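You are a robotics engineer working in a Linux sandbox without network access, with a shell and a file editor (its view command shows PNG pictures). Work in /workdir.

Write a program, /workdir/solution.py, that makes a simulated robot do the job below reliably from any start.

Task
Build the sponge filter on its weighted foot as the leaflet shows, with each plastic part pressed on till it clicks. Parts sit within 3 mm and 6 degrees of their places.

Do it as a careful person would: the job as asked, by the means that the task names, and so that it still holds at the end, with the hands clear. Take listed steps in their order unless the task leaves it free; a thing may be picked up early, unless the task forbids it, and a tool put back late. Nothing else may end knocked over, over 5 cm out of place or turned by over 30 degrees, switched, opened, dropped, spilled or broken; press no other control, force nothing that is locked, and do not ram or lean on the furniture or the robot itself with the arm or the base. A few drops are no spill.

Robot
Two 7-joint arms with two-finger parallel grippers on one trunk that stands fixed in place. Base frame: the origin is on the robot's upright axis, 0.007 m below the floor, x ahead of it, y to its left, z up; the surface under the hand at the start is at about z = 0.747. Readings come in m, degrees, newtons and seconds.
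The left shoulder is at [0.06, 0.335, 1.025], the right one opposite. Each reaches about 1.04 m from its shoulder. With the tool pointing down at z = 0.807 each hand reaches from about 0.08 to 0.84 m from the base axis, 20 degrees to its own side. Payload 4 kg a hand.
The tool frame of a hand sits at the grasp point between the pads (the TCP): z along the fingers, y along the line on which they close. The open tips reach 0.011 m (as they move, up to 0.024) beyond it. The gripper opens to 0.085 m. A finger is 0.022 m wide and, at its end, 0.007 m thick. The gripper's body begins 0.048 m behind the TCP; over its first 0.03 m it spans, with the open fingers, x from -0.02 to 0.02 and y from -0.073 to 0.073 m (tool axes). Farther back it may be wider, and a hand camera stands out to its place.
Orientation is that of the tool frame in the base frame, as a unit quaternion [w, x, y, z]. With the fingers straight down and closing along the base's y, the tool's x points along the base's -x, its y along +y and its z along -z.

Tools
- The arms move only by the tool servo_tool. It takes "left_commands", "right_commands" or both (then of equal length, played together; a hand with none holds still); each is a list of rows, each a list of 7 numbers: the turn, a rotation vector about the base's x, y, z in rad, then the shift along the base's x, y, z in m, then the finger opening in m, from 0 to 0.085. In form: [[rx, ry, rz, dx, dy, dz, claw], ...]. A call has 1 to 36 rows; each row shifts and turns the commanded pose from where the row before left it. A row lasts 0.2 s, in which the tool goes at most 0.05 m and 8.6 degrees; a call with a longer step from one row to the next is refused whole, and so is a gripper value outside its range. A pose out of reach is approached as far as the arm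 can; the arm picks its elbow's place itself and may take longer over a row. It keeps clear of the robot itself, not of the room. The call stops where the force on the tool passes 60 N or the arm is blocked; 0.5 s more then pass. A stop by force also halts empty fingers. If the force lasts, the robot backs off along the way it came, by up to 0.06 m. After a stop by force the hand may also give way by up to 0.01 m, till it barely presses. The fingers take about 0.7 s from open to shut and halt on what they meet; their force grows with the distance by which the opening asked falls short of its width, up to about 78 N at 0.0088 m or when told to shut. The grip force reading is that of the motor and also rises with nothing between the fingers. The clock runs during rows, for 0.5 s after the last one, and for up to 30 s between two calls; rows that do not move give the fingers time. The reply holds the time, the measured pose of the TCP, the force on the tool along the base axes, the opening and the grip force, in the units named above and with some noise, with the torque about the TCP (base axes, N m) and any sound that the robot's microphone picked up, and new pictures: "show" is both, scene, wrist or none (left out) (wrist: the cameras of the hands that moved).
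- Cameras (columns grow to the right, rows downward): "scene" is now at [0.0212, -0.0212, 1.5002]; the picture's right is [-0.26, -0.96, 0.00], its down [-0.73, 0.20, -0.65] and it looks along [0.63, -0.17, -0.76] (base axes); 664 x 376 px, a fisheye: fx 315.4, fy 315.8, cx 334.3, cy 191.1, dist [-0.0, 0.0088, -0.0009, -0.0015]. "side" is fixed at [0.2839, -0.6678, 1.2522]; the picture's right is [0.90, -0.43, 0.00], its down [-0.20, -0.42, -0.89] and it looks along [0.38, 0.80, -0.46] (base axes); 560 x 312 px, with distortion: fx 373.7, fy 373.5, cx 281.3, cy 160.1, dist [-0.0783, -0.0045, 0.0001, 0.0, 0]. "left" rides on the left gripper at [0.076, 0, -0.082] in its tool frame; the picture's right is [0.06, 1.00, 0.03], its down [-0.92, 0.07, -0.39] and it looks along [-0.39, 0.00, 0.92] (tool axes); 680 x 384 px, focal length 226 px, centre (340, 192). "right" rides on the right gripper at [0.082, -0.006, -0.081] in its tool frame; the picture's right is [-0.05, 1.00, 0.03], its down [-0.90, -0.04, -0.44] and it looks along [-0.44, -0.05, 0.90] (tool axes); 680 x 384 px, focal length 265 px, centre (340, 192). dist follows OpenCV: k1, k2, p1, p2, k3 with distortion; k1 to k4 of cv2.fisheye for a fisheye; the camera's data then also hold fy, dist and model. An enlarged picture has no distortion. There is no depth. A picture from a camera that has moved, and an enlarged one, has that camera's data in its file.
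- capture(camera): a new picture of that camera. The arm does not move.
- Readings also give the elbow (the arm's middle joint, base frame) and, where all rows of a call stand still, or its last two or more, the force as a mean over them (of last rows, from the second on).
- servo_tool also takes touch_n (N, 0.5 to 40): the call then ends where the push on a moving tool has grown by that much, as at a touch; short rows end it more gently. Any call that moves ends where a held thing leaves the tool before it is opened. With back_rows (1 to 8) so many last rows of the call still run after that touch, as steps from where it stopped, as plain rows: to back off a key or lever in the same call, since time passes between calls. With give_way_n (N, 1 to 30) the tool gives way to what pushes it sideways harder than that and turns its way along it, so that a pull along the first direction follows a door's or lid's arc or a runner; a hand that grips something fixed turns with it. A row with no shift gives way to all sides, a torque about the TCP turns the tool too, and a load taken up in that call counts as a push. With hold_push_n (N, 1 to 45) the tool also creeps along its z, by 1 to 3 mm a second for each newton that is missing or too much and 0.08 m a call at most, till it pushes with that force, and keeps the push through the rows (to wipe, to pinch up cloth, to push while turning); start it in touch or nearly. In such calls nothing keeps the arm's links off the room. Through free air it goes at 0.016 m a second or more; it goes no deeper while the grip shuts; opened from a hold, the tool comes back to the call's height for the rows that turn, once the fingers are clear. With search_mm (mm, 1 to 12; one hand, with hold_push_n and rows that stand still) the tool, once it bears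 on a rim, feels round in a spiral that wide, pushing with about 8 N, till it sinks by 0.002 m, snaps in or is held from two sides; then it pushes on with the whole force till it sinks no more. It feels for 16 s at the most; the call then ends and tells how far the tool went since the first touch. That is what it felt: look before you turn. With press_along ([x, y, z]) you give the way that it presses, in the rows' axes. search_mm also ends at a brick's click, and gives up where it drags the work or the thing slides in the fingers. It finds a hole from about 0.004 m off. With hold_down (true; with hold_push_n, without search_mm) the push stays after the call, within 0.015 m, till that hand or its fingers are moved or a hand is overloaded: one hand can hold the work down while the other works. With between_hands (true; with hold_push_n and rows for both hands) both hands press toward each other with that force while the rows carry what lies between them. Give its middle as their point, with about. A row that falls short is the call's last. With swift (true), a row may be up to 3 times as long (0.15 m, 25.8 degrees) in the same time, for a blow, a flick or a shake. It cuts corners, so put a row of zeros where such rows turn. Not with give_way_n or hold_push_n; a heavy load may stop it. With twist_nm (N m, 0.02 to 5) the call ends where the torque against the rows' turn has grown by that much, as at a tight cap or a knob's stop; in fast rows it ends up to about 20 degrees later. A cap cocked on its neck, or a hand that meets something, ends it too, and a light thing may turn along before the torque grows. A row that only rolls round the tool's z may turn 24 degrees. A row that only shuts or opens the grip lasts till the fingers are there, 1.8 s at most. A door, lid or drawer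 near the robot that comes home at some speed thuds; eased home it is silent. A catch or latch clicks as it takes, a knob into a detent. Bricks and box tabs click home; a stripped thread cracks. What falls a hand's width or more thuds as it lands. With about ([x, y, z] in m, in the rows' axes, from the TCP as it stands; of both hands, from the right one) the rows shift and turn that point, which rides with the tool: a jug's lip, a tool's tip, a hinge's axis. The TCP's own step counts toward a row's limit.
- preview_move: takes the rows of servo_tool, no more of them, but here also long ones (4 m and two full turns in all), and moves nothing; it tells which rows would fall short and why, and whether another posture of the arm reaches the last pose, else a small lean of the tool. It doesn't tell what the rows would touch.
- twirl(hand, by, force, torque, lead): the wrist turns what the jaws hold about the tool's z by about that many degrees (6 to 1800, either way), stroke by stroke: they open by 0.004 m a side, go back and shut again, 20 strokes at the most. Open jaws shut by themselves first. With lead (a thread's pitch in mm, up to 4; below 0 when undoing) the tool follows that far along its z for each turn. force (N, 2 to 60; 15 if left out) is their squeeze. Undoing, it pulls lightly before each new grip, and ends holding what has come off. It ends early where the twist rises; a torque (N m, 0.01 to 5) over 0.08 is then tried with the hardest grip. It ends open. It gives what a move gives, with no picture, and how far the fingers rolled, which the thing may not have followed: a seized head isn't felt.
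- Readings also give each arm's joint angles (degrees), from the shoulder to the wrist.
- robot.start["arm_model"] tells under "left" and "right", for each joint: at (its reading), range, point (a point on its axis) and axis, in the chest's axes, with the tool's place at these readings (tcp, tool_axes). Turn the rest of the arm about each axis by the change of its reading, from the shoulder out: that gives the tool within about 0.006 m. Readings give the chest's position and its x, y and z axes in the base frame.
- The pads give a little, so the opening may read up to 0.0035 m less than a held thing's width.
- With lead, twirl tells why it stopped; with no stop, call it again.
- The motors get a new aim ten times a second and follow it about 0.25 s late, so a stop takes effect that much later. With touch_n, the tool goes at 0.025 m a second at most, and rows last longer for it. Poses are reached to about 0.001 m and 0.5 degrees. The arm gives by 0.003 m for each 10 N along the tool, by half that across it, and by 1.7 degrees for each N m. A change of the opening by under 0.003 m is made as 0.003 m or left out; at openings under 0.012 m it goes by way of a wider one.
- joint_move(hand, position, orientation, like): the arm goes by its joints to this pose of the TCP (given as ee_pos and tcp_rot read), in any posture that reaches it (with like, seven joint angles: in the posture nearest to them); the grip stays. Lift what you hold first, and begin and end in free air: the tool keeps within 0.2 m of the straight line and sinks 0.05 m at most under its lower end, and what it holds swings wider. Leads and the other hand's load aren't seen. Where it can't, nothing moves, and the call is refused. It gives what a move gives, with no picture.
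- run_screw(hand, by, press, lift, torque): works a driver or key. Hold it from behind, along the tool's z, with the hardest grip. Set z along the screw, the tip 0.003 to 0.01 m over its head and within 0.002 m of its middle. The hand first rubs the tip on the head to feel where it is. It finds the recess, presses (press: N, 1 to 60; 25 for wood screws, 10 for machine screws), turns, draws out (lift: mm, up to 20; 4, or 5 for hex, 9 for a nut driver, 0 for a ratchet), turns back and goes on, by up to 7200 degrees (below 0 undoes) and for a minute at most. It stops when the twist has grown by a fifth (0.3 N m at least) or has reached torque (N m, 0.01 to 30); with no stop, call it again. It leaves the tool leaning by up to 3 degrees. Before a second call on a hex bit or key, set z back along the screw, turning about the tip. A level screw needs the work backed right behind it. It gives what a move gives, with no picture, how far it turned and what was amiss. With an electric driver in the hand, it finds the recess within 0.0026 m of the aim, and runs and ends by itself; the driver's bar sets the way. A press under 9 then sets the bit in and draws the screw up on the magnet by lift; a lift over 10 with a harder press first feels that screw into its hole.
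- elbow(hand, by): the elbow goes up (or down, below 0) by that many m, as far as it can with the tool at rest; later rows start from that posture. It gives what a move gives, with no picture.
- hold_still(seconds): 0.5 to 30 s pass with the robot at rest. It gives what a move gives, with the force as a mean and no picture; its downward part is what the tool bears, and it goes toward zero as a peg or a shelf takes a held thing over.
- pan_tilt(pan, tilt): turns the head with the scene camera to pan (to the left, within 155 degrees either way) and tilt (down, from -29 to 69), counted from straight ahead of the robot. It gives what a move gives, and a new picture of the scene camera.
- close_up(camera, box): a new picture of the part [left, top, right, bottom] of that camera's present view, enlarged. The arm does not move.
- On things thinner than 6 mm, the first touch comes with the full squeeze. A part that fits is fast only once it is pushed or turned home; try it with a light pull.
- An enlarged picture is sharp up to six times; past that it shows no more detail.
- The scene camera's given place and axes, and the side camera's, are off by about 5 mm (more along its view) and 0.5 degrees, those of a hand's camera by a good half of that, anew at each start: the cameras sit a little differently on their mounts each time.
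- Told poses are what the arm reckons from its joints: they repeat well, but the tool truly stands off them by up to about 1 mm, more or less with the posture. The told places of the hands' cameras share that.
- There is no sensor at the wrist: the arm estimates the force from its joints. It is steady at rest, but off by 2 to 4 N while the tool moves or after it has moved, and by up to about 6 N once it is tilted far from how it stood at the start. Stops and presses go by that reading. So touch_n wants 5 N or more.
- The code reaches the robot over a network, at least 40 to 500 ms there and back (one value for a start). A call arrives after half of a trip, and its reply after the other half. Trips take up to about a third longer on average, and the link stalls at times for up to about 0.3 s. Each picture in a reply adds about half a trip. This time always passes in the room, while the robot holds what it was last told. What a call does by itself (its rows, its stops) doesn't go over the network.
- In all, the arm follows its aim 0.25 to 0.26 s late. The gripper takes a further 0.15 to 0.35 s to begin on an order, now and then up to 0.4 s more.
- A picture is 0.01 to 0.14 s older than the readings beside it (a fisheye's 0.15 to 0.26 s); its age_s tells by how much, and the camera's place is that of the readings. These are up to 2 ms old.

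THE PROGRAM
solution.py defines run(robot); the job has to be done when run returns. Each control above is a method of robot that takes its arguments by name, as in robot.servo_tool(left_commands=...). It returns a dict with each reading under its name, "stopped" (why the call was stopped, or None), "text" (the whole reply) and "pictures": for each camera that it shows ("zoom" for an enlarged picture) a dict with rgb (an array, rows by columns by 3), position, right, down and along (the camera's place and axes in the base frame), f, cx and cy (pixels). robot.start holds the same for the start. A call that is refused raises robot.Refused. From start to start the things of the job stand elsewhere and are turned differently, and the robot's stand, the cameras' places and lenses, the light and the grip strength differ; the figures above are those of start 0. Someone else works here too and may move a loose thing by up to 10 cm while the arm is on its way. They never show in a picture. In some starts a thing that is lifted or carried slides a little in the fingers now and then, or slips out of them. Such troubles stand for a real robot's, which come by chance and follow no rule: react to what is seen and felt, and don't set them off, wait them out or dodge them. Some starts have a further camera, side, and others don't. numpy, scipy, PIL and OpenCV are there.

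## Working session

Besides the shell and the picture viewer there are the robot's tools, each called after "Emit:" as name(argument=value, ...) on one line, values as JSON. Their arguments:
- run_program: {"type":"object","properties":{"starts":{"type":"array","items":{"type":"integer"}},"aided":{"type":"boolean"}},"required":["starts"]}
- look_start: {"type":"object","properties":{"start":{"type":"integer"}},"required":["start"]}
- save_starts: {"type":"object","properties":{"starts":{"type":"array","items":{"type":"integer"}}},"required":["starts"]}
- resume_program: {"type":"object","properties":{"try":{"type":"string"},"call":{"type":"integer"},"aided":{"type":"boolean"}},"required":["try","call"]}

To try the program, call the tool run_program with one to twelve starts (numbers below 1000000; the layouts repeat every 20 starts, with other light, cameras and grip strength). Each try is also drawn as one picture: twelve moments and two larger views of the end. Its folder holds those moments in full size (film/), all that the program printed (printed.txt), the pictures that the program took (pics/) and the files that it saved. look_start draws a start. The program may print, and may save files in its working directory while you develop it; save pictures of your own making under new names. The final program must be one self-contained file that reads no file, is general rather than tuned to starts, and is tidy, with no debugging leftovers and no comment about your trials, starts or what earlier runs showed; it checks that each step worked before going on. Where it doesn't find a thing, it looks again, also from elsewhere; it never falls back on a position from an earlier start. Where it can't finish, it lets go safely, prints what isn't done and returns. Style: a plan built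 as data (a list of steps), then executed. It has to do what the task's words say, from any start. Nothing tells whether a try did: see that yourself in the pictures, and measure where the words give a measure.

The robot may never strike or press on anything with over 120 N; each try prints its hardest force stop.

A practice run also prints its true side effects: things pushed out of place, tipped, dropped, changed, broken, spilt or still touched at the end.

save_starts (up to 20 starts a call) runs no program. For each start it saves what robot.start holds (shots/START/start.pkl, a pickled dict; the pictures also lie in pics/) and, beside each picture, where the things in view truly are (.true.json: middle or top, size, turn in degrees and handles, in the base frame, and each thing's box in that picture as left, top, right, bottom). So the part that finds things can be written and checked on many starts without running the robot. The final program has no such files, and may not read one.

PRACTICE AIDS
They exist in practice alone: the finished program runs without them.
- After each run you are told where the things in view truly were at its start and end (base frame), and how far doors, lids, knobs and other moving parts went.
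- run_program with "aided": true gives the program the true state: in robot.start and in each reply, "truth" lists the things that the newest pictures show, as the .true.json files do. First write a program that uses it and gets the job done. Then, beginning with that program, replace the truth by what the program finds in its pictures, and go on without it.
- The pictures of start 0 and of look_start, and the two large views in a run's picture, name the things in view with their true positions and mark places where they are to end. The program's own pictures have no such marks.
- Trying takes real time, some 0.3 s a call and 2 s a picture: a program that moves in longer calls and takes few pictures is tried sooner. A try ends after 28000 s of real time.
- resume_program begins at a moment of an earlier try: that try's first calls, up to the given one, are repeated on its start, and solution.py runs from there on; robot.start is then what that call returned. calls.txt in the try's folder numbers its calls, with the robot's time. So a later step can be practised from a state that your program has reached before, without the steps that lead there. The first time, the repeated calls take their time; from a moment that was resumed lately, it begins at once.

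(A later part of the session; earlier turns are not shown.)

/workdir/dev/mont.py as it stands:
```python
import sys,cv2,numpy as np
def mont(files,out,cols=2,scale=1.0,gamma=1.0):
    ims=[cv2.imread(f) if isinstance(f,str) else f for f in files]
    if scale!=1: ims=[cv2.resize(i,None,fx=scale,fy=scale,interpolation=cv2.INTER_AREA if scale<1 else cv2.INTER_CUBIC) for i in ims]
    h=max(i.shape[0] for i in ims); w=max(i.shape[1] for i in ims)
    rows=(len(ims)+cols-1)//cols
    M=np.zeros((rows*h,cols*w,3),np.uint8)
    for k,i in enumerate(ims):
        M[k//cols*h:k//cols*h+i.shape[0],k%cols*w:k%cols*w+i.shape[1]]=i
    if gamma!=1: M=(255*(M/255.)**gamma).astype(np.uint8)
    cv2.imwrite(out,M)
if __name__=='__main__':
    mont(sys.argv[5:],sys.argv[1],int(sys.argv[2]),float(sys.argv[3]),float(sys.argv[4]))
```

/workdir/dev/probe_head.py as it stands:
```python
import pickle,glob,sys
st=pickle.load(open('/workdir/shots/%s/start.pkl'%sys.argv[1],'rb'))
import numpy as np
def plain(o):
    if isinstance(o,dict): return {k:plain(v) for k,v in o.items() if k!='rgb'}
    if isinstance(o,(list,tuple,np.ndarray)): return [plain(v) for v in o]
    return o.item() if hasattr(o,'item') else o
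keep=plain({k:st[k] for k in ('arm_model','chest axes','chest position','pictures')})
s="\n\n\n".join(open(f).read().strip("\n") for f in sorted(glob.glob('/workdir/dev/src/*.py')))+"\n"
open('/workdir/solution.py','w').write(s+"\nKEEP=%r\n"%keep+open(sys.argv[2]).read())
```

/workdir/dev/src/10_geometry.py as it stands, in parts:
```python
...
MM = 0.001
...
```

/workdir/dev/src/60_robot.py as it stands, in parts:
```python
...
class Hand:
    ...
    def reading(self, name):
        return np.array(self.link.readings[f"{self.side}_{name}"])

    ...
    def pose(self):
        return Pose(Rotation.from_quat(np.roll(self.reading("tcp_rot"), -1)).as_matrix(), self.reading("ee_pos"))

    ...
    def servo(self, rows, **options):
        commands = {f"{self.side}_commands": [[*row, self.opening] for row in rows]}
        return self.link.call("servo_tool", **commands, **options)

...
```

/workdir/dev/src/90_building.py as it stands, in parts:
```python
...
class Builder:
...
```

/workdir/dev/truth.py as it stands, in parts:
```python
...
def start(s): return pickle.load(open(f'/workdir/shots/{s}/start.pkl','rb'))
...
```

Emit:
run_program(starts=[2,3,7,9,0,5], aided=true)

```text
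start 2: the program ran to its end; ended at 1936 s after 1183 calls; force stops 0; side effects: none; picture: runs/020_start2/film.png
truly, at the start (base frame, m): weighted filter foot middle [0.682, 0.106, 0.748], turned -105.0 degrees; ceramic ring middle [0.718, 0.389, 0.753], turned -169.0 degrees; coarse sponge middle [0.587, 0.288, 0.761], turned -103.0 degrees; fine sponge middle [0.735, 0.295, 0.757], turned 86.0 degrees; air stone middle [0.574, -0.112, 0.758], turned -45.0 degrees; slotted core middle [0.729, -0.07, 0.793], turned 116.0 degrees; sponge cap middle [0.673, -0.118, 0.764], turned -39.0 degrees; lift tube middle [0.77, 0.011, 0.752], turned -89.0 degrees; outlet spout middle [0.601, 0.021, 0.755], turned -90.0 degrees; air inlet middle [0.6, -0.069, 0.751], turned -157.0 degrees; sponge board middle [0.638, 0.361, 0.738], turned -96.0 degrees; tube board middle [0.672, -0.047, 0.742], turned -93.0 degrees; teal t-shirt middle [0.767, -0.358, 0.769], its own corners (two of the hem, then the upper outer ends) [[0.794, -0.417, 0.735], [0.745, -0.368, 0.735], [0.773, -0.252, 0.735], [0.805, -0.332, 0.735]], the middle of its top edge [0.788, -0.341, 0.81], 17% lying open
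truly, at the end (base frame, m): weighted filter foot middle [0.682, 0.107, 0.748], turned -107.0 degrees; ceramic ring middle [0.682, 0.108, 0.76], turned -130.0 degrees; coarse sponge middle [0.683, 0.108, 0.788], turned 98.0 degrees; fine sponge middle [0.683, 0.107, 0.82], turned 55.0 degrees; air stone middle [0.683, 0.107, 0.847], turned -54.0 degrees; slotted core middle [0.682, 0.107, 0.8], turned 134.0 degrees; sponge cap middle [0.682, 0.107, 0.856], turned -28.0 degrees; lift tube middle [0.682, 0.107, 0.895], turned 104.0 degrees; outlet spout middle [0.689, 0.11, 0.933], turned 19.0 degrees; air inlet middle [0.6, -0.069, 0.751], turned -157.0 degrees; sponge board middle [0.638, 0.361, 0.738], turned -96.0 degrees
The slotted core is home.
Setback: the ceramic ring is no longer where it was.
The ceramic ring is home.
Setback: the coarse sponge is not in the fingers.
The coarse sponge is home.
Setback: the fine sponge is not in the fingers.
The fine sponge is home.
The air stone is home.
The sponge cap is home.
The lift tube is home.
Setback: the outlet spout does not go home.
Setback: the outlet spout does not go home.
Setback: the outlet spout does not go home.
Setback: the outlet spout does not go home.
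Setback: the outlet spout does not go home.
Stopped, as the outlet spout does not go home. Not put on: outlet spout, air inlet.

start 3: the program ran to its end; ended at 374 s after 258 calls; force stops 0; side effects: none; picture: runs/020_start3/film.png
truly, at the start (base frame, m): weighted filter foot middle [0.64, 0.048, 0.755], turned -63.0 degrees; ceramic ring middle [0.602, 0.332, 0.76], turned 56.0 degrees; coarse sponge middle [0.798, 0.229, 0.768], turned -42.0 degrees; fine sponge middle [0.668, 0.274, 0.764], turned 89.0 degrees; air stone middle [0.621, -0.06, 0.765], turned -26.0 degrees; slotted core middle [0.715, -0.168, 0.8], turned -81.0 degrees; sponge cap middle [0.674, -0.086, 0.771], turned -67.0 degrees; lift tube middle [0.585, -0.234, 0.751], turned 111.0 degrees; outlet spout middle [0.592, -0.111, 0.762], turned 139.0 degrees; air inlet middle [0.776, -0.088, 0.749], turned -115.0 degrees; tube board middle [0.638, -0.133, 0.75], turned -97.0 degrees; sponge board middle [0.696, 0.277, 0.746], turned -85.0 degrees
truly, at the end (base frame, m): weighted filter foot middle [0.64, 0.048, 0.755], turned -63.0 degrees; ceramic ring middle [0.602, 0.332, 0.76], turned 56.0 degrees; coarse sponge middle [0.798, 0.229, 0.768], turned -42.0 degrees; fine sponge middle [0.668, 0.274, 0.764], turned 89.0 degrees; air stone middle [0.621, -0.06, 0.765], turned -26.0 degrees; slotted core middle [0.987, -0.388, 0.752], turned 130.0 degrees; sponge cap middle [0.674, -0.086, 0.771], turned -67.0 degrees; lift tube middle [0.585, -0.234, 0.751], turned 111.0 degrees; outlet spout middle [0.592, -0.111, 0.762], turned 139.0 degrees; air inlet middle [0.779, -0.078, 0.749], turned -175.0 degrees
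Setback: the slotted core catches on the rim.
Setback: there is no room to take the slotted core.
Setback: there is no room to take the slotted core.
Setback: there is no room to take the slotted core.
Setback: there is no room to take the slotted core.
Stopped, as there is no room to take the slotted core. Not put on: slotted core, ceramic ring, coarse sponge, fine sponge, air stone, sponge cap, lift tube, outlet spout, air inlet.

start 7: the program ran to its end; ended at 954 s after 640 calls; force stops 0; side effects: sf stone on the floor; picture: runs/020_start7/film.png
truly, at the start (base frame, m): weighted filter foot middle [0.701, 0.167, 0.757], turned -73.0 degrees; ceramic ring middle [0.532, 0.343, 0.762], turned -147.0 degrees; coarse sponge middle [0.642, 0.369, 0.77], turned 116.0 degrees; fine sponge middle [0.709, 0.424, 0.766], turned 85.0 degrees; air stone middle [0.663, 0.043, 0.758], turned 51.0 degrees; slotted core middle [0.754, -0.102, 0.802], turned 97.0 degrees; sponge cap middle [0.587, -0.002, 0.773], turned -98.0 degrees; lift tube middle [0.869, -0.06, 0.753], turned 140.0 degrees; outlet spout middle [0.692, -0.153, 0.761], turned -129.0 degrees; air inlet middle [0.675, -0.094, 0.76], turned -158.0 degrees; sponge board middle [0.623, 0.388, 0.748], turned -94.0 degrees; tube board middle [0.674, -0.069, 0.752], turned -95.0 degrees
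truly, at the end (base frame, m): weighted filter foot middle [0.7, 0.167, 0.757], turned -73.0 degrees; ceramic ring middle [0.7, 0.168, 0.769], turned 156.0 degrees; coarse sponge middle [0.7, 0.168, 0.797], turned 95.0 degrees; fine sponge middle [0.7, 0.167, 0.829], turned 36.0 degrees; air stone middle [-0.095, 0.835, 0.009], turned 98.0 degrees; slotted core middle [0.7, 0.167, 0.809], turned 125.0 degrees; sponge cap middle [0.587, -0.002, 0.773], turned -98.0 degrees; lift tube middle [0.869, -0.06, 0.753], turned 140.0 degrees; outlet spout middle [0.692, -0.153, 0.761], turned -130.0 degrees; air inlet middle [0.675, -0.094, 0.76], turned -158.0 degrees; sponge board middle [0.623, 0.388, 0.748], turned -94.0 degrees; orange towel middle [0.696, 0.651, 0.764], its own corners [[0.603, 0.65, 0.744], [0.654, 0.565, 0.744], [0.725, 0.533, 0.746], [0.78, 0.735, 0.744]], 23% lying open
The slotted core is home.
Setback: the ceramic ring is not in the fingers.
The ceramic ring is home.
Setback: the coarse sponge is not on the filter.
The coarse sponge is home.
The fine sponge is home.
Setback: the air stone is not in the fingers.
Setback: the air stone is not to be found.
CRASH

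start 9: the program ran to its end; ended at 1320 s after 1250 calls; force stops 0; side effects: none; picture: runs/020_start9/film.png
truly, at the start (base frame, m): weighted filter foot middle [0.612, 0.08, 0.756], turned 140.0 degrees; ceramic ring middle [0.759, 0.331, 0.761], turned 63.0 degrees; coarse sponge middle [0.724, 0.252, 0.769], turned 119.0 degrees; fine sponge middle [0.64, 0.359, 0.765], turned 30.0 degrees; air stone middle [0.715, -0.14, 0.766], turned 26.0 degrees; slotted core middle [0.684, -0.184, 0.801], turned 162.0 degrees; sponge cap middle [0.677, -0.056, 0.772], turned 115.0 degrees; lift tube middle [0.756, -0.115, 0.752], turned 120.0 degrees; outlet spout middle [0.541, -0.138, 0.763], turned -11.0 degrees; air inlet middle [0.538, -0.23, 0.759], turned -78.0 degrees; tube board middle [0.624, -0.143, 0.75], turned -78.0 degrees; sponge board middle [0.652, 0.305, 0.746], turned -121.0 degrees; teal t-shirt middle [0.725, -0.418, 0.777], its own corners (two of the hem, then the upper outer ends) [[0.751, -0.478, 0.743], [0.703, -0.428, 0.743], [0.735, -0.312, 0.743], [0.764, -0.393, 0.743]], the middle of its top edge [0.747, -0.402, 0.819], 17% lying open
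truly, at the end (base frame, m): weighted filter foot middle [0.612, 0.08, 0.756], turned 140.0 degrees; ceramic ring middle [0.612, 0.081, 0.768], turned 85.0 degrees; coarse sponge middle [0.612, 0.08, 0.796], turned 75.0 degrees; fine sponge middle [0.612, 0.081, 0.828], turned 48.0 degrees; air stone middle [0.612, 0.079, 0.855], turned 24.0 degrees; slotted core middle [0.612, 0.08, 0.808], turned 159.0 degrees; sponge cap middle [0.612, 0.08, 0.864], turned 128.0 degrees; lift tube middle [0.612, 0.08, 0.903], turned 140.0 degrees; outlet spout middle [0.606, 0.085, 0.941], turned 140.0 degrees; air inlet middle [0.612, 0.08, 0.966], turned -143.0 degrees; sponge board middle [0.652, 0.305, 0.746], turned -121.0 degrees
The slotted core is home.
The ceramic ring is home.
The coarse sponge is home.
The fine sponge is home.
The air stone is home.
The sponge cap is home.
The lift tube is home.
The outlet spout is home.
Setback: the air inlet does not go home.
Setback: the air inlet does not go home.
Setback: the air inlet does not go home.
Setback: the air inlet does not go home.
Setback: the air inlet does not go home.
Stopped, as the air inlet does not go home. Not put on: air inlet.

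start 0: the program ran to its end; ended at 612 s after 378 calls; force stops 0; side effects: none; picture: runs/020_start0/film.png
truly, at the start (base frame, m): weighted filter foot middle [0.699, 0.025, 0.761], turned 95.0 degrees; ceramic ring middle [0.561, 0.247, 0.766], turned -110.0 degrees; coarse sponge middle [0.662, 0.219, 0.774], turned -134.0 degrees; fine sponge middle [0.729, 0.312, 0.77], turned -41.0 degrees; air stone middle [0.606, -0.201, 0.771], turned 71.0 degrees; slotted core middle [0.719, -0.184, 0.806], turned -46.0 degrees; sponge cap middle [0.671, -0.136, 0.777], turned -17.0 degrees; lift tube middle [0.764, -0.148, 0.766], turned -17.0 degrees; outlet spout middle [0.627, -0.271, 0.761], turned -5.0 degrees; air inlet middle [0.645, -0.073, 0.755], turned -80.0 degrees; sponge board middle [0.662, 0.268, 0.752], turned -83.0 degrees; tube board middle [0.669, -0.159, 0.756], turned -80.0 degrees; teal t-shirt middle [0.767, -0.436, 0.782], its own corners (two of the hem, then the upper outer ends) [[0.795, -0.495, 0.749], [0.745, -0.446, 0.748], [0.774, -0.33, 0.749], [0.806, -0.41, 0.748]], the middle of its top edge [0.788, -0.419, 0.824], 17% lying open; sponge filter leaflet middle [0.916, 0.068, 0.88], turned -86.0 degrees
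truly, at the end (base frame, m): weighted filter foot middle [0.697, 0.025, 0.761], turned 93.0 degrees; ceramic ring middle [0.697, 0.025, 0.773], turned -114.0 degrees; coarse sponge middle [0.662, 0.219, 0.774], turned -134.0 degrees; fine sponge middle [0.729, 0.312, 0.77], turned -41.0 degrees; air stone middle [0.606, -0.201, 0.771], turned 71.0 degrees; slotted core middle [0.697, 0.025, 0.813], turned -12.0 degrees; sponge cap middle [0.671, -0.136, 0.777], turned -17.0 degrees; lift tube middle [0.767, -0.148, 0.766], turned 16.0 degrees; outlet spout middle [0.627, -0.271, 0.761], turned -5.0 degrees; air inlet middle [0.645, -0.073, 0.755], turned -80.0 degrees; sponge board middle [0.662, 0.268, 0.752], turned -83.0 degrees; teal t-shirt middle [0.767, -0.436, 0.782], its own corners (two of the hem, then the upper outer ends) [[0.795, -0.495, 0.749], [0.745, -0.446, 0.748], [0.774, -0.33, 0.749], [0.806, -0.41, 0.748]], the middle of its top edge [0.788, -0.419, 0.824], 17% lying open
The slotted core is home.
Setback: the ceramic ring is not on the filter.
Setback: the ceramic ring is not to be found.
Setback: the ceramic ring is not to be found.
CRASH

start 5: the program ran to its end; ended at 1224 s after 1058 calls; force stops 0; side effects: none; picture: runs/020_start5/film.png
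truly, at the start (base frame, m): weighted filter foot middle [0.676, -0.086, 0.747], turned 21.0 degrees; ceramic ring middle [0.628, 0.18, 0.752], turned 38.0 degrees; coarse sponge middle [0.857, 0.219, 0.76], turned -74.0 degrees; fine sponge middle [0.724, 0.161, 0.756], turned 2.0 degrees; air stone middle [0.736, -0.353, 0.748], turned -155.0 degrees; slotted core middle [0.744, -0.265, 0.792], turned 29.0 degrees; sponge cap middle [0.606, -0.311, 0.763], turned 54.0 degrees; lift tube middle [0.753, -0.179, 0.752], turned -171.0 degrees; outlet spout middle [0.676, -0.266, 0.754], turned 120.0 degrees; air inlet middle [0.577, -0.151, 0.741], turned -109.0 degrees; tube board middle [0.659, -0.247, 0.741], turned -85.0 degrees; teal t-shirt middle [0.687, -0.538, 0.768], its own corners (two of the hem, then the upper outer ends) [[0.7, -0.602, 0.734], [0.663, -0.543, 0.734], [0.719, -0.437, 0.734], [0.731, -0.522, 0.734]], the middle of its top edge [0.712, -0.527, 0.809], 17% lying open; sponge board middle [0.75, 0.194, 0.737], turned -116.0 degrees
truly, at the end (base frame, m): weighted filter foot middle [0.675, -0.086, 0.747], turned 22.0 degrees; ceramic ring middle [0.676, -0.086, 0.759], turned -18.0 degrees; coarse sponge middle [0.676, -0.086, 0.787], turned -90.0 degrees; fine sponge middle [0.675, -0.086, 0.819], turned -20.0 degrees; air stone middle [0.676, -0.085, 0.846], turned -157.0 degrees; slotted core middle [0.675, -0.086, 0.799], turned 76.0 degrees; sponge cap middle [0.675, -0.086, 0.855], turned 46.0 degrees; lift tube middle [0.675, -0.086, 0.894], turned -144.0 degrees; outlet spout middle [0.672, -0.08, 0.932], turned 121.0 degrees; air inlet middle [0.577, -0.151, 0.741], turned -109.0 degrees; teal t-shirt middle [0.687, -0.538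, 0.768], its own corners (two of the hem, then the upper outer ends) [[0.7, -0.602, 0.734], [0.663, -0.543, 0.734], [0.719, -0.437, 0.734], [0.731, -0.522, 0.734]], the middle of its top edge [0.712, -0.527, 0.809], 17% lying open
The slotted core is home.
The ceramic ring is home.
The coarse sponge is home.
The fine sponge is home.
The air stone is home.
The sponge cap is home.
The lift tube is home.
Setback: the outlet spout does not go home.
Setback: the outlet spout does not go home.
Setback: the outlet spout does not go home.
Setback: the outlet spout does not go home.
Setback: the outlet spout does not go home.
Stopped, as the outlet spout does not go home. Not put on: outlet spout, air inlet.
```

```bash
cd /workdir; X=' jm | pr | follow True| map | pegs | measured |calib|offsets|again 0.[5-9]'; dev/L 020_start3 "$X" | head -24; dev/L 020_start7 "$X" | sed -n '9,200p' | cut -c1-150
```

```text
#### 020_start3
 62.3 ===== slotted core
 86.8 GRASP slotted core right cost 0.5 w 22/36 in tool [-48. -0. 35.2] pick tilt 65 roll -0 place tilt 65 hd 45 0.8s 6
 116.9 check gap 21.9 of 21.6 asked 16.6 F 27
 133.2 held 0.65 sup [67. 71.] d [-0.2 0.6 -0.] [0.2 -0.2 0.] rel [0.6 2.2 61.9] TRUE[2. 1. 63.] 0  d009
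 140.2 held 0.68 sup [75. 72.] d [-0.7 0.8 0.3] [-0.2 0.3 0.] rel [-1.4 -0.2 33.7] TRUE[1. -2. 33.] 1  d010
 145.1 held 0.69 sup [74. 73.] d [-1. 0.1 0.6] [-0.5 0.5 -0.] rel [0.1 -0.2 31.8] TRUE[2. -2. 31.] 0  d011
 155.3 pressed 2.6 of 9.0
 155.3 SETBACK the slotted core catches on the rim
 156.6 held 0.66 sup [67. 70.] d [0. 1. -0.1] [0.4 -0.4 0.] rel [0.9 0.8 58.5] TRUE[3. -1. 59.] 0  d012
 163.7 held 0.69 sup [74. 73.] d [-1. 0.8 0.4] [-0.4 0.5 0.] rel [0. -0.5 33.3] TRUE[2. -2. 33.] 0  d013
 168.7 held 0.68 sup [74. 71.] d [-1. 0.4 0.6] [-0.6 0.5 -0.] rel [0.2 0.3 32.1] TRUE[2. -1. 32.] 0  d014
 179.1 pressed 4.8 of 9.0
 179.1 SETBACK the slotted core catches on the rim
 181.2 held 0.62 sup [68. 74.] d [-0.9 0.7 0.6] [-0.2 0.3 0.] rel [-0.4 0.6 61.9] TRUE[2. -1. 62.] 0  d015
 188.4 held 0.68 sup [74. 64.] d [0.7 2.8 1.3] [1.1 -1. 0.] rel [-1.1 -2.2 29.7] TRUE[1. -4. 29.] 10  d016
 193.8 held 0.69 sup [75. 73.] d [0. 0.5 1.1] [0.1 -0.6 0.] rel [-0. -0.1 31.] TRUE[2. -2. 30.] 0  d017
 204.0 pressed 5.1 of 9.0
 204.0 SETBACK the slotted core catches on the rim
 213.6 ! servo_tool stopped in row 7 (right hand): the force on the tool changed heard None
 214.8 ! servo_tool stopped in row 3 (right hand): the force on the tool changed heard None
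 222.2 INSPECT NONE 0.16 sup [21.] d [-0.7 -1.3 0.4] [-0.9 0.7 -0.] rel [-2. -3.6 15.9] TRUE[347. -436. -39.] 90  d018
 261.0 GRASP none slotted core 0.1s 21
 261.0 GRASP none slotted core 0.1s 22
 156.9 pressed 1.9 of 4.4
 161.8 INSPECT 0.68 sup [78. 77.] d [-0.1 1. -0.] [0.6 0.4 -0.2] rel [-0. -0.2 16.1] TRUE[0. 0. 16.] 0  d011
 161.8 ===== ceramic ring
 205.3 GRASP ceramic ring right cost 2.4 w 57/71 in tool [-17.2 -0. 13.1] pick tilt 65 roll -0 place tilt 65 hd 35 2.7s 15
 235.8 check gap 56.2 of 57.0 asked 54.0 F 16
 237.7 ! joint_move stopped (right hand): the held thing left the tool; the comm heard None
 237.7 check gap 53.4 of 57.0 asked 54.0 F 0
 248.0 held NONE 0.23 sup [31.] d [0.3 0.2 -0.4] [0.4 -0.5 -0.] rel [-12.8 -4.6 144.2] TRUE[-76. 84. -0.] 0  d018
 248.0 check gap 53.4 of 57.0 asked 54.0 F 0
 248.0 SETBACK the ceramic ring is not in the fingers
 276.2 INSPECT NONE 0.16 sup [19.] d [0.2 5.3 3.7] [1.6 0.2 -0.] rel [3. 3.2 98.] TRUE[-76. 84. -0.] 0  d019
 318.8 GRASP ceramic ring left cost 2.7 w 57/71 in tool [-17.2 -0. 17.1] pick tilt 55 roll -0 place tilt 55 hd -40 2.0s 23
 341.0 check gap 55.4 of 57.0 asked 54.0 F 3
 359.8 held 0.77 sup [77. 83.] d [-0.2 -0.4 -0.6] [-0.5 -0.5 -0.] rel [1. -0.4 149.3] TRUE[1. 0. 149.] 0  d026
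 366.5 held 0.77 sup [81. 86.] d [-0.5 0.1 0.5] [0.8 0.9 0.] rel [0.3 -0.1 120.6] TRUE[1. 0. 120.] 0  d027
 374.8 pressed 9.9 of 9.0
 395.2 pressed 93.7 of 93.3
 399.4 INSPECT 0.64 sup [75. 80.] d [0. 0.7 0.1] [0.2 0.2 0.9] rel [-0.4 1.3 15.7] TRUE[0. 1. 16.] 0  d028
 399.4 ===== coarse sponge
 440.1 GRASP coarse sponge right cost 0.5 w 57/71 in tool [-24.5 -0. 16.5] pick tilt 65 roll 0 place tilt 65 hd 50 1.0s 32
 467.1 check gap 53.4 of 57.0 asked 54.7 F 1
 482.0 held 0.55 sup [78. 56.] d [0.2 -0. -0.2] [0.1 0.7 -0.] rel [2.1 -0.2 149.3] TRUE[1. 2. 150.] 0  d035
 488.9 held 0.55 sup [85. 58.] d [0.1 -0.1 -0.1] [0.2 0.3 0.] rel [-0.2 -0.3 120.3] TRUE[-1. 2. 121.] 0  d036
 496.4 ! servo_tool stopped in row 1 (right hand): the held thing left the tool; heard None
 499.4 pressed 10.3 of 9.0
 514.9 pressed 73.0 of 72.2
 519.1 INSPECT NONE 0.14 sup [16.] d [0.3 -0.7 -0.8] [-0.3 -0.1 -0.] rel [-0.3 0.9 35.8] TRUE[5. 17. 102.] 55  d037
 519.1 SETBACK the coarse sponge is not on the filter
 526.5 INSPECT NONE 0.17 sup [15.] d [-2.4 -3.7 45.1] [0.7 -1.3 0.1] rel [-2.8 -3.3 80.4] TRUE[5. 17. 102.] 55  d038
 567.0 GRASP coarse sponge left cost 1.0 w 57/71 in tool [-25.4 -0. 22.9] pick tilt 55 roll -0 place tilt 55 hd -40 1.3s 42
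 583.8 check gap 55.4 of 57.0 asked 54.7 F 1
 597.0 held 0.80 sup [74. 86.] d [0.6 -0.4 -0.7] [-1.3 -1.1 0.] rel [1.3 -1.4 148.6] TRUE[1. -1. 149.] 180  d045
 605.0 held 0.81 sup [82. 85.] d [0.2 -0.3 0.1] [0.1 0.2 0.] rel [-0.1 -0.2 119.8] TRUE[0. 1. 119.] 180  d046
 614.5 pressed 9.5 of 9.0
 629.4 pressed 74.7 of 74.5
 633.6 INSPECT 0.78 sup [72. 82.] d [0.2 0.6 -0.6] [0.2 0.2 -0.] rel [0.4 1.1 35.5] TRUE[1. 1. 36.] 180  d047
 633.6 ===== fine sponge
 674.7 GRASP fine sponge left cost 1.0 w 57/71 in tool [-17.2 -0. 17.1] pick tilt 55 roll -0 place tilt 55 hd -40 2.1s 51
 692.7 check gap 53.0 of 57.0 asked 54.7 F 1
 706.7 held 0.63 sup [75. 67.] d [-0.1 -0.2 -0.4] [-0.1 1. -0.] rel [2.4 -1.1 149.2] TRUE[2. -1. 149.] 0  d054
 713.6 held 0.64 sup [76. 66.] d [0.7 -0.5 -0.4] [-1.7 -1.4 -0.] rel [0.1 0.9 120.1] TRUE[0. 1. 120.] 1  d055
 720.9 ! servo_tool stopped in row 1 (left hand): the held thing left the tool; heard None
 721.6 ! servo_tool stopped in row 1 (left hand): the held thing left the tool; heard None
 721.6 pressed 9.0 of 9.0
 734.0 pressed 39.1 of 38.2
 738.2 INSPECT 0.83 sup [68. 87.] d [0.3 0.3 -0.9] [0.1 0.2 -0.1] rel [-0.6 0.2 71.7] TRUE[0. 0. 72.] 0  d056
 738.2 ===== air stone
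 777.4 GRASP air stone left cost 4.6 w 12/26 in tool [-30.9 -0. 15.4] pick tilt 75 roll -0 place tilt 75 hd -40 2.6s 60
 799.8 check gap 11.7 of 12.0 asked 7.0 F 34
 799.8 SETBACK the air stone is not in the fingers
 812.1 ! servo_tool None heard thud, thud
 879.5 SETBACK the air stone is not to be found
 953.5 SETBACK the air stone is not to be found
 953.5 CRASH limit
 953.5 END real 990 cpu 140
```

```bash
cd /workdir && X=' jm | pr | follow True| map | pegs | measured |calib|again 0.[5-9]'; dev/L 020_start0 "$X" | sed -n '/= ceramic/,$p' | head -20| cut -c1-150; dev/L 020_start9 "$X" | sed -n '/= sponge cap/,$p' | head -52 | cut -c1-150;  for s in 2 5; do dev/L 020_start$s "$X" | sed -n '/= outlet/,$p' | head -16 | cut -c1-150; done
```

```text
 177.2 ===== ceramic ring
 226.2 GRASP ceramic ring right cost 2.3 w 57/71 in tool [-17.2 -0. 17.1] pick tilt 55 roll 0 place tilt 55 hd 50 2.7s 16
 255.0 check gap 55.2 of 57.0 asked 54.0 F 4
 269.1 offsets [-0.8 -0.9 0.] [0.6 -1.5 0.1]
 269.1 held 0.69 sup [63. 83.] d [1.1 0.4 -0.4] [0.9 -1. -0.] rel [0.3 1.9 148.6] TRUE[0. 2. 149.] 0  d019
 276.4 held 0.53 sup [75. 78.] d [0.4 -1.2 0.8] [-0.9 0.8 -0.] rel [0.2 -1.4 120.2] TRUE[0. -1. 121.] 0  d020
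 281.0 held 0.65 sup [72. 79.] d [-0. -0. 0.2] [-0.9 0.7 0.] rel [-0.6 2.1 120.6] TRUE[-1. 1. 121.] 0  d021
 285.9 held 0.65 sup [76. 79.] d [0.2 -1.1 0.7] [-0.9 0.7 -0.] rel [0.3 -1.5 119.1] TRUE[0. -1. 120.] 0  d022
 290.5 held 0.64 sup [75. 78.] d [0.6 -0.9 -0.] [-0.8 0.6 -0.] rel [0.2 -0.4 119.9] TRUE[0. 0. 120.] 0  d023
 300.9 pressed 9.5 of 9.0
 319.9 pressed 93.1 of 93.4
 324.3 offsets [-1.9 0.2 -0.1] [-0.2 -0.2 -0.3]
 324.3 INSPECT NONE 0.62 sup [30.] d [0.3 -0.2 -0.3] [-0.1 0.2 -0.6] rel [-0.2 -0.7 15.5] TRUE[0. 0. 16.] 0  d024
 324.3 SETBACK the ceramic ring is not on the filter
 332.3 offsets [-2.1 -0.3 0.1] [-0.1 -0.2 -0.4]
 332.3 offsets [-2.1 -0.3 0.1] [-0.2 -0.2 -0.3]
 332.3 INSPECT NONE 0.59 sup [36.] d [-0.3 -0.1 0.4] [-0.2 0.2 -0.4] rel [-0.1 -0.5 15.6] TRUE[0. 0. 16.] 0  d025
 433.9 SETBACK the ceramic ring is not to be found
 522.9 SETBACK the ceramic ring is not to be found
 611.5 SETBACK the ceramic ring is not to be found
 583.3 ===== sponge cap
 624.8 GRASP sponge cap right cost 0.8 w 30/44 in tool [-19.7 -0. 23.] pick tilt 55 roll -0 place tilt 55 hd 45 1.7s 60
 649.2 ! servo_tool stopped in row 2 (right hand): the held thing left the tool; heard None
 650.4 check gap 26.5 of 30.0 asked 26.0 F 2
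 662.2 offsets [0. -0.4 -0.6] [-0.7 1. 0.6]
 662.2 held 0.50 sup [66. 56.] d [-0.3 0. -0.] [0.4 0.5 -0.] rel [1.7 1.9 162.7] TRUE[1. 3. 162.] 0  d063
 668.2 held 0.73 sup [64. 79.] d [-0.4 -0. -0.9] [-0.4 -0.5 0.] rel [-0.7 -0.1 131.9] TRUE[-1. 1. 133.] 1  d064
 676.9 pressed 9.6 of 9.0
 688.4 ! servo_tool None heard snap
 689.6 pressed 21.7 of 24.3
 693.6 offsets [-0.1 -0.5 -0.6] [-0.7 1. 0.6]
 693.6 INSPECT 0.66 sup [0. 70.] d [-0.1 0.2 0.2] [0.2 0.2 0.9] rel [0.4 -0.4 101.3] TRUE[0. 0. 101.] 0  d065
 693.6 ===== lift tube
 731.0 GRASP lift tube left cost 6.2 w 20/34 in tool [-28.3 -0. 51.2] pick tilt 45 roll 0 place tilt 45 hd -50 0.5s 69
 755.4 check gap 20.0 of 20.0 asked 17.0 F 16
 755.4 SETBACK joint_move was refused: it found no way there; nothing moved
 774.2 offsets [0.1 -1.3 -0.5] [-0.8 0.8 0.9]
 774.2 held 0.82 sup [63. 86.] d [-0.8 1.4 -0.4] [0.7 0.9 -0.] rel [1.1 -0.6 175.9] TRUE[1. 0. 176.] 1  d072
 779.9 held 0.81 sup [68. 86.] d [-0.2 0.8 -1.1] [-0.2 -0.2 -0.] rel [-0.2 1. 147.3] TRUE[0. 1. 148.] 0  d073
 788.0 pressed 9.1 of 9.0
 798.9 ! servo_tool None heard snap
 800.1 pressed 4.3 of 7.7
 804.1 offsets [-0.3 -1.8 -0.8] [-0.9 0. 0.6]
 804.1 INSPECT 0.63 sup [71. 65.] d [-0.1 0.5 -1.4] [-0.3 0. -0.3] rel [0.2 0.2 132.9] TRUE[0. 0. 133.] 0  d074
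 804.1 ===== outlet spout
 844.3 GRASP outlet spout right cost 6.0 w 42/56 in tool [-24. 7.3 16.9] pick tilt 11 roll 11 place tilt 90 hd 50 0.5s 78
 866.6 check gap 41.5 of 41.6 asked 36.6 F 23
 891.1 offsets [-0.8 -0.6 -0.1] [-1.1 0.2 0.5]
 891.1 held 0.68 sup [65. 72.] d [-0.8 0.7 -0.5] [0.4 -0.3 -0.3] rel [-1.6 -2. 222.3] TRUE[-8. 4. 223.] 1  d081
 897.4 held 0.67 sup [73. 71.] d [0.2 0. -0.5] [0.5 -0.4 -0.3] rel [-2.5 -3.3 193.2] TRUE[-9. 3. 194.] 1  d082
 901.5 held 0.75 sup [66. 71.] d [-0. -0.5 -1.] [0. -0.1 -0.1] rel [0.7 0.3 192.6] TRUE[-6. 6. 194.] 0  d083
 911.1 pressed 5.3 of 9.0
 911.1 SETBACK the outlet spout catches on the rim
 913.3 offsets [-0.8 -0.5 -0.2] [-1.1 0.2 0.5]
 913.3 held 0.67 sup [64. 71.] d [-0.7 0. -0.4] [-0.1 0.1 -0.2] rel [-0. -0.3 222.9] TRUE[-7. 6. 224.] 0  d084
 919.5 held 0.74 sup [67. 72.] d [-0.8 -0.2 -0.3] [-0. -0.1 0.1] rel [-0.4 0.9 192.9] TRUE[-7. 7. 194.] 0  d085
 928.0 pressed 9.5 of 9.0
 931.2 ! servo_tool None heard snap
 932.3 pressed 4.6 of 9.7
 936.3 offsets [-0.7 -0.5 -0.4] [-1. 0.3 0.4]
 936.3 INSPECT 0.65 sup [69. 71.] d [-1.4 -0.1 0.5] [0.5 0.4 -3.6] rel [0.2 -0.7 180.] TRUE[-6. 5. 179.] 0  d086
 936.3 PUSH outlet spout
 945.5 offsets [-0.5 -0.6 -0.1] [-0.9 0.2 0.3]
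 958.0 ! servo_tool stopped in row 2 (right hand): the arm was blocked; the comm heard None
 959.2 pressed 4.8 of 12.0
 960.2 offsets [-0.6 -0.5 -0.] [-0.7 0.2 -0.1]
 960.2 INSPECT 0.65 sup [85. 70.] d [-0.3 -3.5 -12.6] [0.5 0.1 68.1] rel [0.3 -1.2 178.4] TRUE[-6. 5. 179.] 0  d087
 960.2 ===== air inlet
1003.8 GRASP air inlet right cost 5.2 w 16/30 in tool [-13. -0. 18.] pick tilt 0 roll 0 place tilt 90 hd 50 0.3s 91
1025.0 check gap 15.5 of 16.0 asked 11.0 F 28
1047.2 offsets [-0.7 -0.4 0.3] [-0.6 0.3 0.1]
1047.2 held 0.64 sup [38. 74.] d [-0.1 0.4 -0.8] [0.4 -0.2 0.] rel [2.1 0.5 250.6] TRUE[0. 3. 252.] 0  d094
1340.5 ===== outlet spout
1391.7 GRASP outlet spout left cost 4.7 w 27/41 in tool [2.5 0. 17.8] pick tilt 35 roll -4 place tilt 55 hd -55 0.4s 91
1419.1 check gap 26.2 of 27.0 asked 22.0 F 31
1423.2 SETBACK joint_move was refused: it found no way there; nothing moved
1423.2 SETBACK joint_move was refused: it found no way there; nothing moved
1430.8 SETBACK joint_move was refused: it found no way there; nothing moved
1430.8 SETBACK joint_move was refused: it found no way there; nothing moved
1449.1 offsets [1.1 -1.2 -0.7] [-0.6 0.1 1.1]
1449.1 held 0.74 sup [69. 76.] d [-0.1 -0.2 -0.2] [0.1 -0.3 0.] rel [-0.3 -1.3 224.7] TRUE[7. 2. 224.] 2  d094
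1461.6 held 0.76 sup [73. 77.] d [0.3 -0.1 -0.3] [-0. 0.1 -0.1] rel [-1. -0.1 192.6] TRUE[6. 3. 192.] 0  d095
1475.8 pressed 9.2 of 9.0
1492.2 ! servo_tool stopped in row 2 (left hand): the arm was blocked; the comma heard snap
1493.7 pressed 4.2 of 9.9
1498.7 offsets [1.1 -1.2 -0.7] [-0.5 0.1 1.]
1498.7 INSPECT 0.74 sup [71. 76.] d [-0.2 -0.1 0.2] [0. -0. -4.3] rel [-0.4 -0.4 179.8] TRUE[7. 3. 179.] 0  d096
1498.7 PUSH outlet spout
 813.7 ===== outlet spout
 852.7 GRASP outlet spout right cost 5.6 w 27/41 in tool [1. -0. 14.4] pick tilt 8 roll -4 place tilt 83 hd 45 0.2s 69
 878.5 check gap 26.5 of 27.0 asked 22.0 F 34
 901.1 offsets [0.3 -0.3 -0.1] [-1.3 -0.9 0.6]
 901.1 held 0.69 sup [67. 72.] d [0.1 1.2 -0.3] [1.7 -1.6 0.1] rel [0.8 1. 225.4] TRUE[-3. 7. 225.] 2  d072
 907.4 held 0.69 sup [72. 72.] d [-0.6 0.7 0.1] [-0. 0. 0.1] rel [-0.7 -0.3 193.7] TRUE[-4. 6. 194.] 0  d073
 916.3 pressed 9.7 of 9.0
 928.8 ! servo_tool stopped in row 2 (right hand): the arm was blocked; the comm heard None
 930.0 pressed 4.9 of 8.8
 934.2 offsets [0.3 -0.4 -0.2] [-1.3 -0.9 0.6]
 934.2 INSPECT 0.66 sup [68. 71.] d [-0.3 -0.1 -0.3] [0.4 0.3 0.3] rel [0.7 -0.7 179.] TRUE[-3. 6. 179.] 0  d074
 934.2 PUSH outlet spout
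 943.3 offsets [0.3 -0.5 -0.2] [-1.4 -0.9 0.6]
 956.5 ! servo_tool stopped in row 2 (right hand): the arm was blocked; the comm heard None
 957.8 pressed 4.0 of 11.0
 959.1 offsets [0.3 -0.6 -0.3] [-1.4 -0.9 0.7]
```

```bash
cd /workdir && X=' jm | pr | follow True| map | pegs | measured |calib|again 0.[5-9]|offsets'; dev/L 020_start9 "$X" | sed -n '/= air inlet/,$p' | sed -n '4,16p' | cut -c1-130; grep -E 'snap|INSPECT' runs/020_start5/log.txt | sed -E 's/ +/ /g; s/sup.*rel//; s/foot.*//' | cut -c1-110 | head -22; grep -E '^ 9(2[0-9]|30|5[0-7]).* pr ' runs/020_start5/log.txt | sed -E 's/ +/ /g'; grep offsets runs/020_start3/log.txt | head -3;  grep offsets runs/020_start7/log.txt | sed -n 6,9p; python3 dev/mont.py v/a.png 1 0.8 1 runs/020_start3/d011*.jpg runs/020_start7/d036*.jpg runs/020_start0/d024*.jpg
```

```text
1047.2 held 0.64 sup [38. 74.] d [-0.1 0.4 -0.8] [0.4 -0.2 0.] rel [2.1 0.5 250.6] TRUE[0. 3. 252.] 0  d094
1052.3 held 0.65 sup [40. 74.] d [-0.9 -0. -0.2] [-0.1 0.2 0.] rel [-1.1 0.4 222.2] TRUE[-2. 2. 223.] 0  d095
1055.3 held 0.62 sup [37. 71.] d [-0.1 0.9 -0.2] [3.3 -2.7 0.] rel [0.4 -0.1 221.] TRUE[-1. 2. 222.] 0  d096
1062.8 pressed 8.8 of 9.0
1072.9 ! servo_tool stopped in row 3 (right hand): the arm was blocked; the comm heard snap
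1074.1 pressed 1.6 of 5.9
1078.1 INSPECT 0.67 sup [33. 75.] d [-0.6 0.2 0.1] [0.3 0.4 0.3] rel [0.5 -0.9 211.1] TRUE[0. 0. 211.] 0  d097
1078.1 PUSH air inlet
1097.8 ! servo_tool stopped in row 2 (right hand): the arm was blocked; the comm heard None
1098.9 pressed 3.4 of 11.1
1099.9 INSPECT 0.67 sup [35. 75.] d [-0.5 1.3 0.9] [-0.3 0.5 0.] rel [-0.2 1.3 211.9] TRUE[0. 0. 211.] 0  d098
1099.9 PUSH air inlet
1115.5 ! servo_tool stopped in row 2 (right hand): the arm was blocked; the comm heard None
 157.1 ! servo_tool None heard snap
 162.3 INSPECT 0.71  [-0. -0. 16.2] TRUE[ 0. 0. 16.] 0 
 275.4 INSPECT 0.81  [ 0. 0.1 15.8] TRUE[ 0. 0. 16.] 0 
 383.7 INSPECT 0.82  [ 0.1 0.3 35.7] TRUE[ 0. 0. 36.] 0 
 483.3 INSPECT 0.85  [-0.1 0.4 71.8] TRUE[ 0. 0. 72.] 0 
 590.2 INSPECT 0.83  [ 0.3 1.4 98. ] TRUE[ 0. 1. 98.] 0 
 700.5 ! servo_tool None heard snap
 706.7 INSPECT 0.72  [ -0.1 -0.4 101.5] TRUE[ 0. 0. 101.] 0 
 808.5 ! servo_tool None heard snap
 813.7 INSPECT 0.71  [ 0.1 -0.3 133. ] TRUE[ 0. 0. 133.] 180 
 934.2 INSPECT 0.66  [ 0.7 -0.7 179. ] TRUE[ -3. 6. 179.] 0 
 959.1 INSPECT 0.66  [ 0.6 -0.2 179.3] TRUE[ -3. 6. 179.] 0 
 979.6 INSPECT 0.65  [ 0.6 -0.1 179.3] TRUE[ -3. 6. 179.] 0 
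 989.0 INSPECT 0.66  [ 1.1 -0.4 178.9] TRUE[ -3. 6. 179.] 0 
1013.5 INSPECT 0.64  [ 0.6 -0.1 179.3] TRUE[ -3. 6. 179.] 0 
1033.8 INSPECT 0.65  [ 0.6 -0. 179.3] TRUE[ -3. 6. 179.] 0 
1042.9 INSPECT 0.67  [ 1.1 -0.3 178.9] TRUE[ -3. 6. 179.] 0 
1067.9 INSPECT 0.65  [ 0.5 0.1 179.3] TRUE[ -3. 6. 179.] 0 
1088.9 INSPECT 0.65  [ 0.6 0.1 179.3] TRUE[ -3. 6. 179.] 0 
1098.5 INSPECT 0.67  [ 1.1 -0.2 178.8] TRUE[ -3. 6. 179.] 0 
1123.2 INSPECT 0.64  [ 0.6 0.2 179.4] TRUE[ -3. 6. 179.] 0 
1144.2 INSPECT 0.64  [ 0.4 0.3 179.3] TRUE[ -3. 6. 179.] 0 
 921.0 pr [-0.1 0.4 -3.8] [-0.1 0.4 0.1] [-1.7 2. 8.3] 0.026 84.3
 921.8 pr [-0.5 0.5 -3.9] [-0.1 0.1 -0. ] [-2.2 2.1 12.6] 0.026 84.0
 922.5 pr [ 0. 0.4 -4.1] [ 0.2 -0. 0.2] [-1.6 1.1 15.8] 0.026 83.3
 923.3 pr [-0.2 0.4 -4.2] [ 0.2 -0.2 -0.2] [ 0.3 2. 18.2] 0.026 82.7
 924.1 pr [ 0. 0.4 -4.2] [ 0.4 -0. -0.2] [-0.8 1.5 22.5] 0.026 83.3
 925.0 pr [-0.2 0.5 -4.3] [ 0.1 -0.1 -0.1] [-1. 0.5 27.5] 0.026 83.0
 925.7 pr [ 0. 0.4 -4.3] [ 0.1 -0. 0.1] [-1.4 0.8 30.8] 0.026 82.9
 926.5 pr [ 0.2 0.4 -4.5] [0.2 0.1 0.3] [-1.1 0.7 34.2] 0.026 82.3
 927.3 pr [ 0.2 0.6 -4.5] [ 0.1 0. -0.1] [-1.7 0.1 38. ] 0.026 82.7
 928.8 pr [ 0.5 0.2 -4.9] [ 0.8 -0.3 0.2] [-3.4 2. 3.1] 0.026 82.9
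 930.0 pr [ 0.5 0.2 -4.9] [ 0.8 -0.3 0.2] [-3.1 2.1 2.6] 0.026 82.3
 950.2 pr [ 0.2 0.5 -3.9] [-0. -0.1 -0.4] [-2.9 2.4 12.6] 0.0 79.6
 951.0 pr [-0.1 0.5 -4. ] [-0. -0.1 -0.3] [-1.8 2.1 15.9] 0.0 79.7
 951.8 pr [ 0. 0.6 -4. ] [0.1 0. 0.1] [-2.4 2.3 21.2] 0.0 79.4
 952.6 pr [ 0.2 0.4 -4.1] [ 0.2 -0.2 0.1] [-2.7 2.4 24.8] 0.0 79.7
 953.5 pr [ 0.5 0.5 -4.1] [ 0. -0.1 0. ] [-4.2 1.3 29.4] 0.0 79.7
 954.3 pr [ 0.2 0.2 -4.2] [0.3 0. 0.2] [-2.5 2.6 32.8] 0.0 79.3
 955.1 pr [ 0.2 0.5 -4.1] [-0.2 0.2 0.1] [-3.2 1.1 37.5] 0.0 79.5
 956.5 pr [ 0.4 0.3 -4. ] [ 0.6 -0.5 -0. ] [-3.5 1.7 2.6] 0.0 79.6
 957.8 pr [ 0.2 0.3 -4. ] [ 0.6 -0.5 -0.1] [-2.8 2. 1.9] 0.0 79.3
 133.2  offsets [-0.  -0.2 -0.4] [ 0.2 -0.2 -0.2]
 156.6  offsets [-0.  -0.2 -0.4] [ 0.2 -0.2 -0.2]
 181.2  offsets [-0.  -0.2 -0.3] [ 0.2 -0.4 -0.2]
 359.8  offsets [-0.7 -1.3 -0.5] [ 0.1 -0.2 -0.4]
 399.4  offsets [-0.8 -0.9 -0.3] [-0.   0.1 -0.2]
 482.0  offsets [-1.   0.2 -0.3] [-0.1  0.1 -0.1]
 519.1  offsets [-1.   0.1 -0.3] [-0.2 -0.2 -0. ]
```

View /workdir/v/a.png

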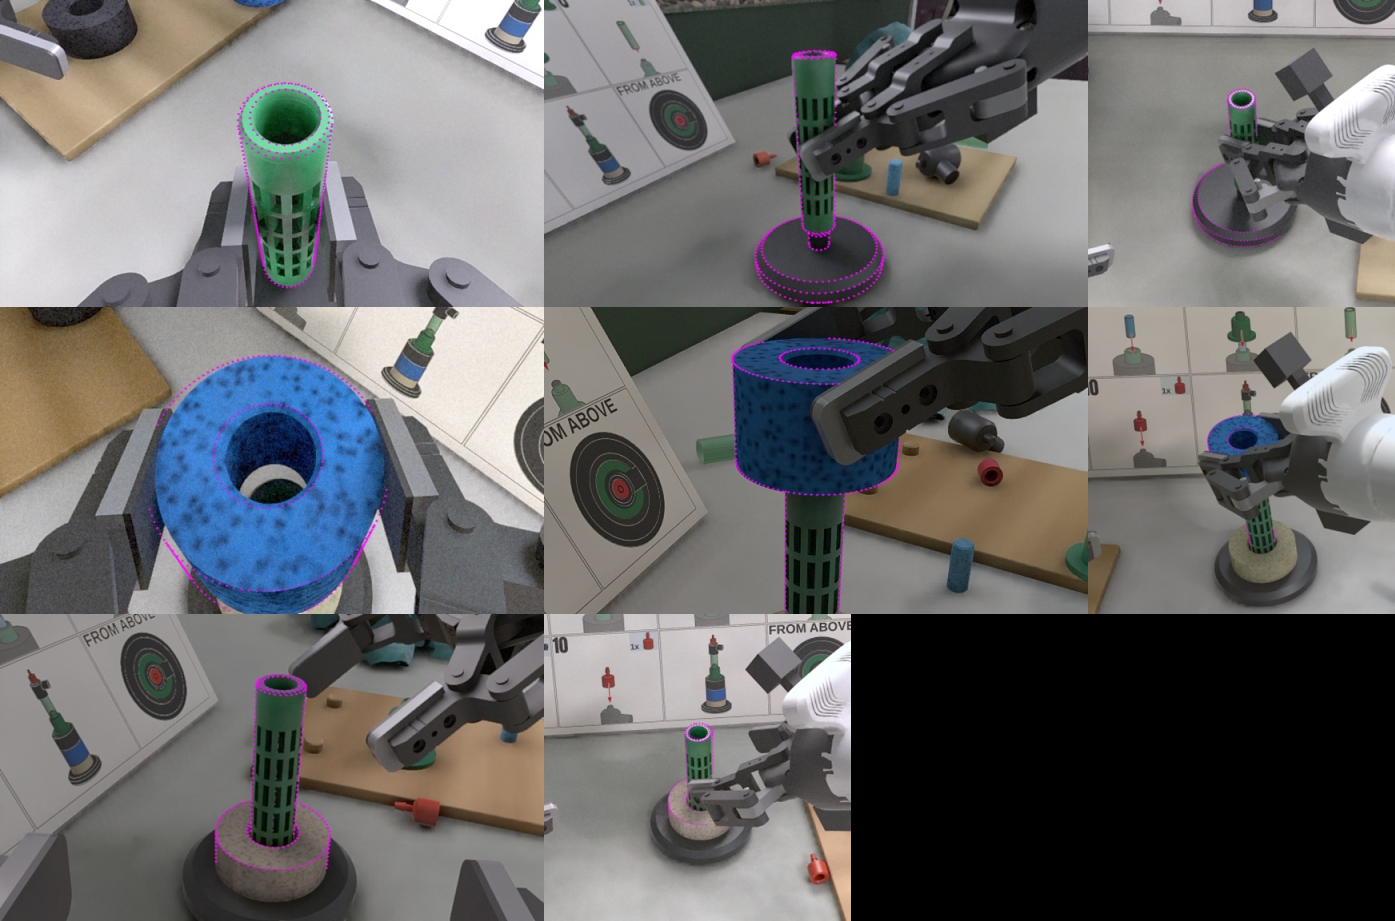

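```bash
cd /workdir && grep -E ' 9(2[89]|3[0-2])\.' runs/020_start5/calls.txt; grep -n -i -E 'sponge|cap' runs/009_start0/printed.txt | head -20 | cut -c1-160; cat > /tmp/p1.py <<'E'
np.set_printoptions(precision=1, suppress=True, linewidth=200)
def run(robot):
    for k,v in KEEP.items(): robot.start[k]=v
    b=Builder(robot); h=b.hands[1]; h.opening=0
    def show(r):
        r=robot.capture(camera='left'); print(h.pose.p/MM,h.reading('contact_force'),[(t['name'][-5:],t['centre'][2],t['tilt']) for t in r['truth'] if t['name'][-4:] in('foot','tube','pout',' cap')])
    show(0)
    print([t for t in robot.capture(camera='left')['truth'] if t['name'][-4:] in('tube','pout')])
    for k in range(3):
        r=h.servo([[0,0,0,0,0,0.002]]*3); print(r.get('heard'),r['stopped']); show(r)
    for k in range(5):
        r=h.servo([[0,0,0,0,0,-0.002]]*3); print(r.get('heard'),r['stopped'],h.reading('contact_force'))
    show(0)
E
python3 dev/probe_head.py 5 /tmp/p1.py
```

```text
693 928.8 s servo_tool
694 930.0 s servo_tool
695 931.6 s servo_tool
```

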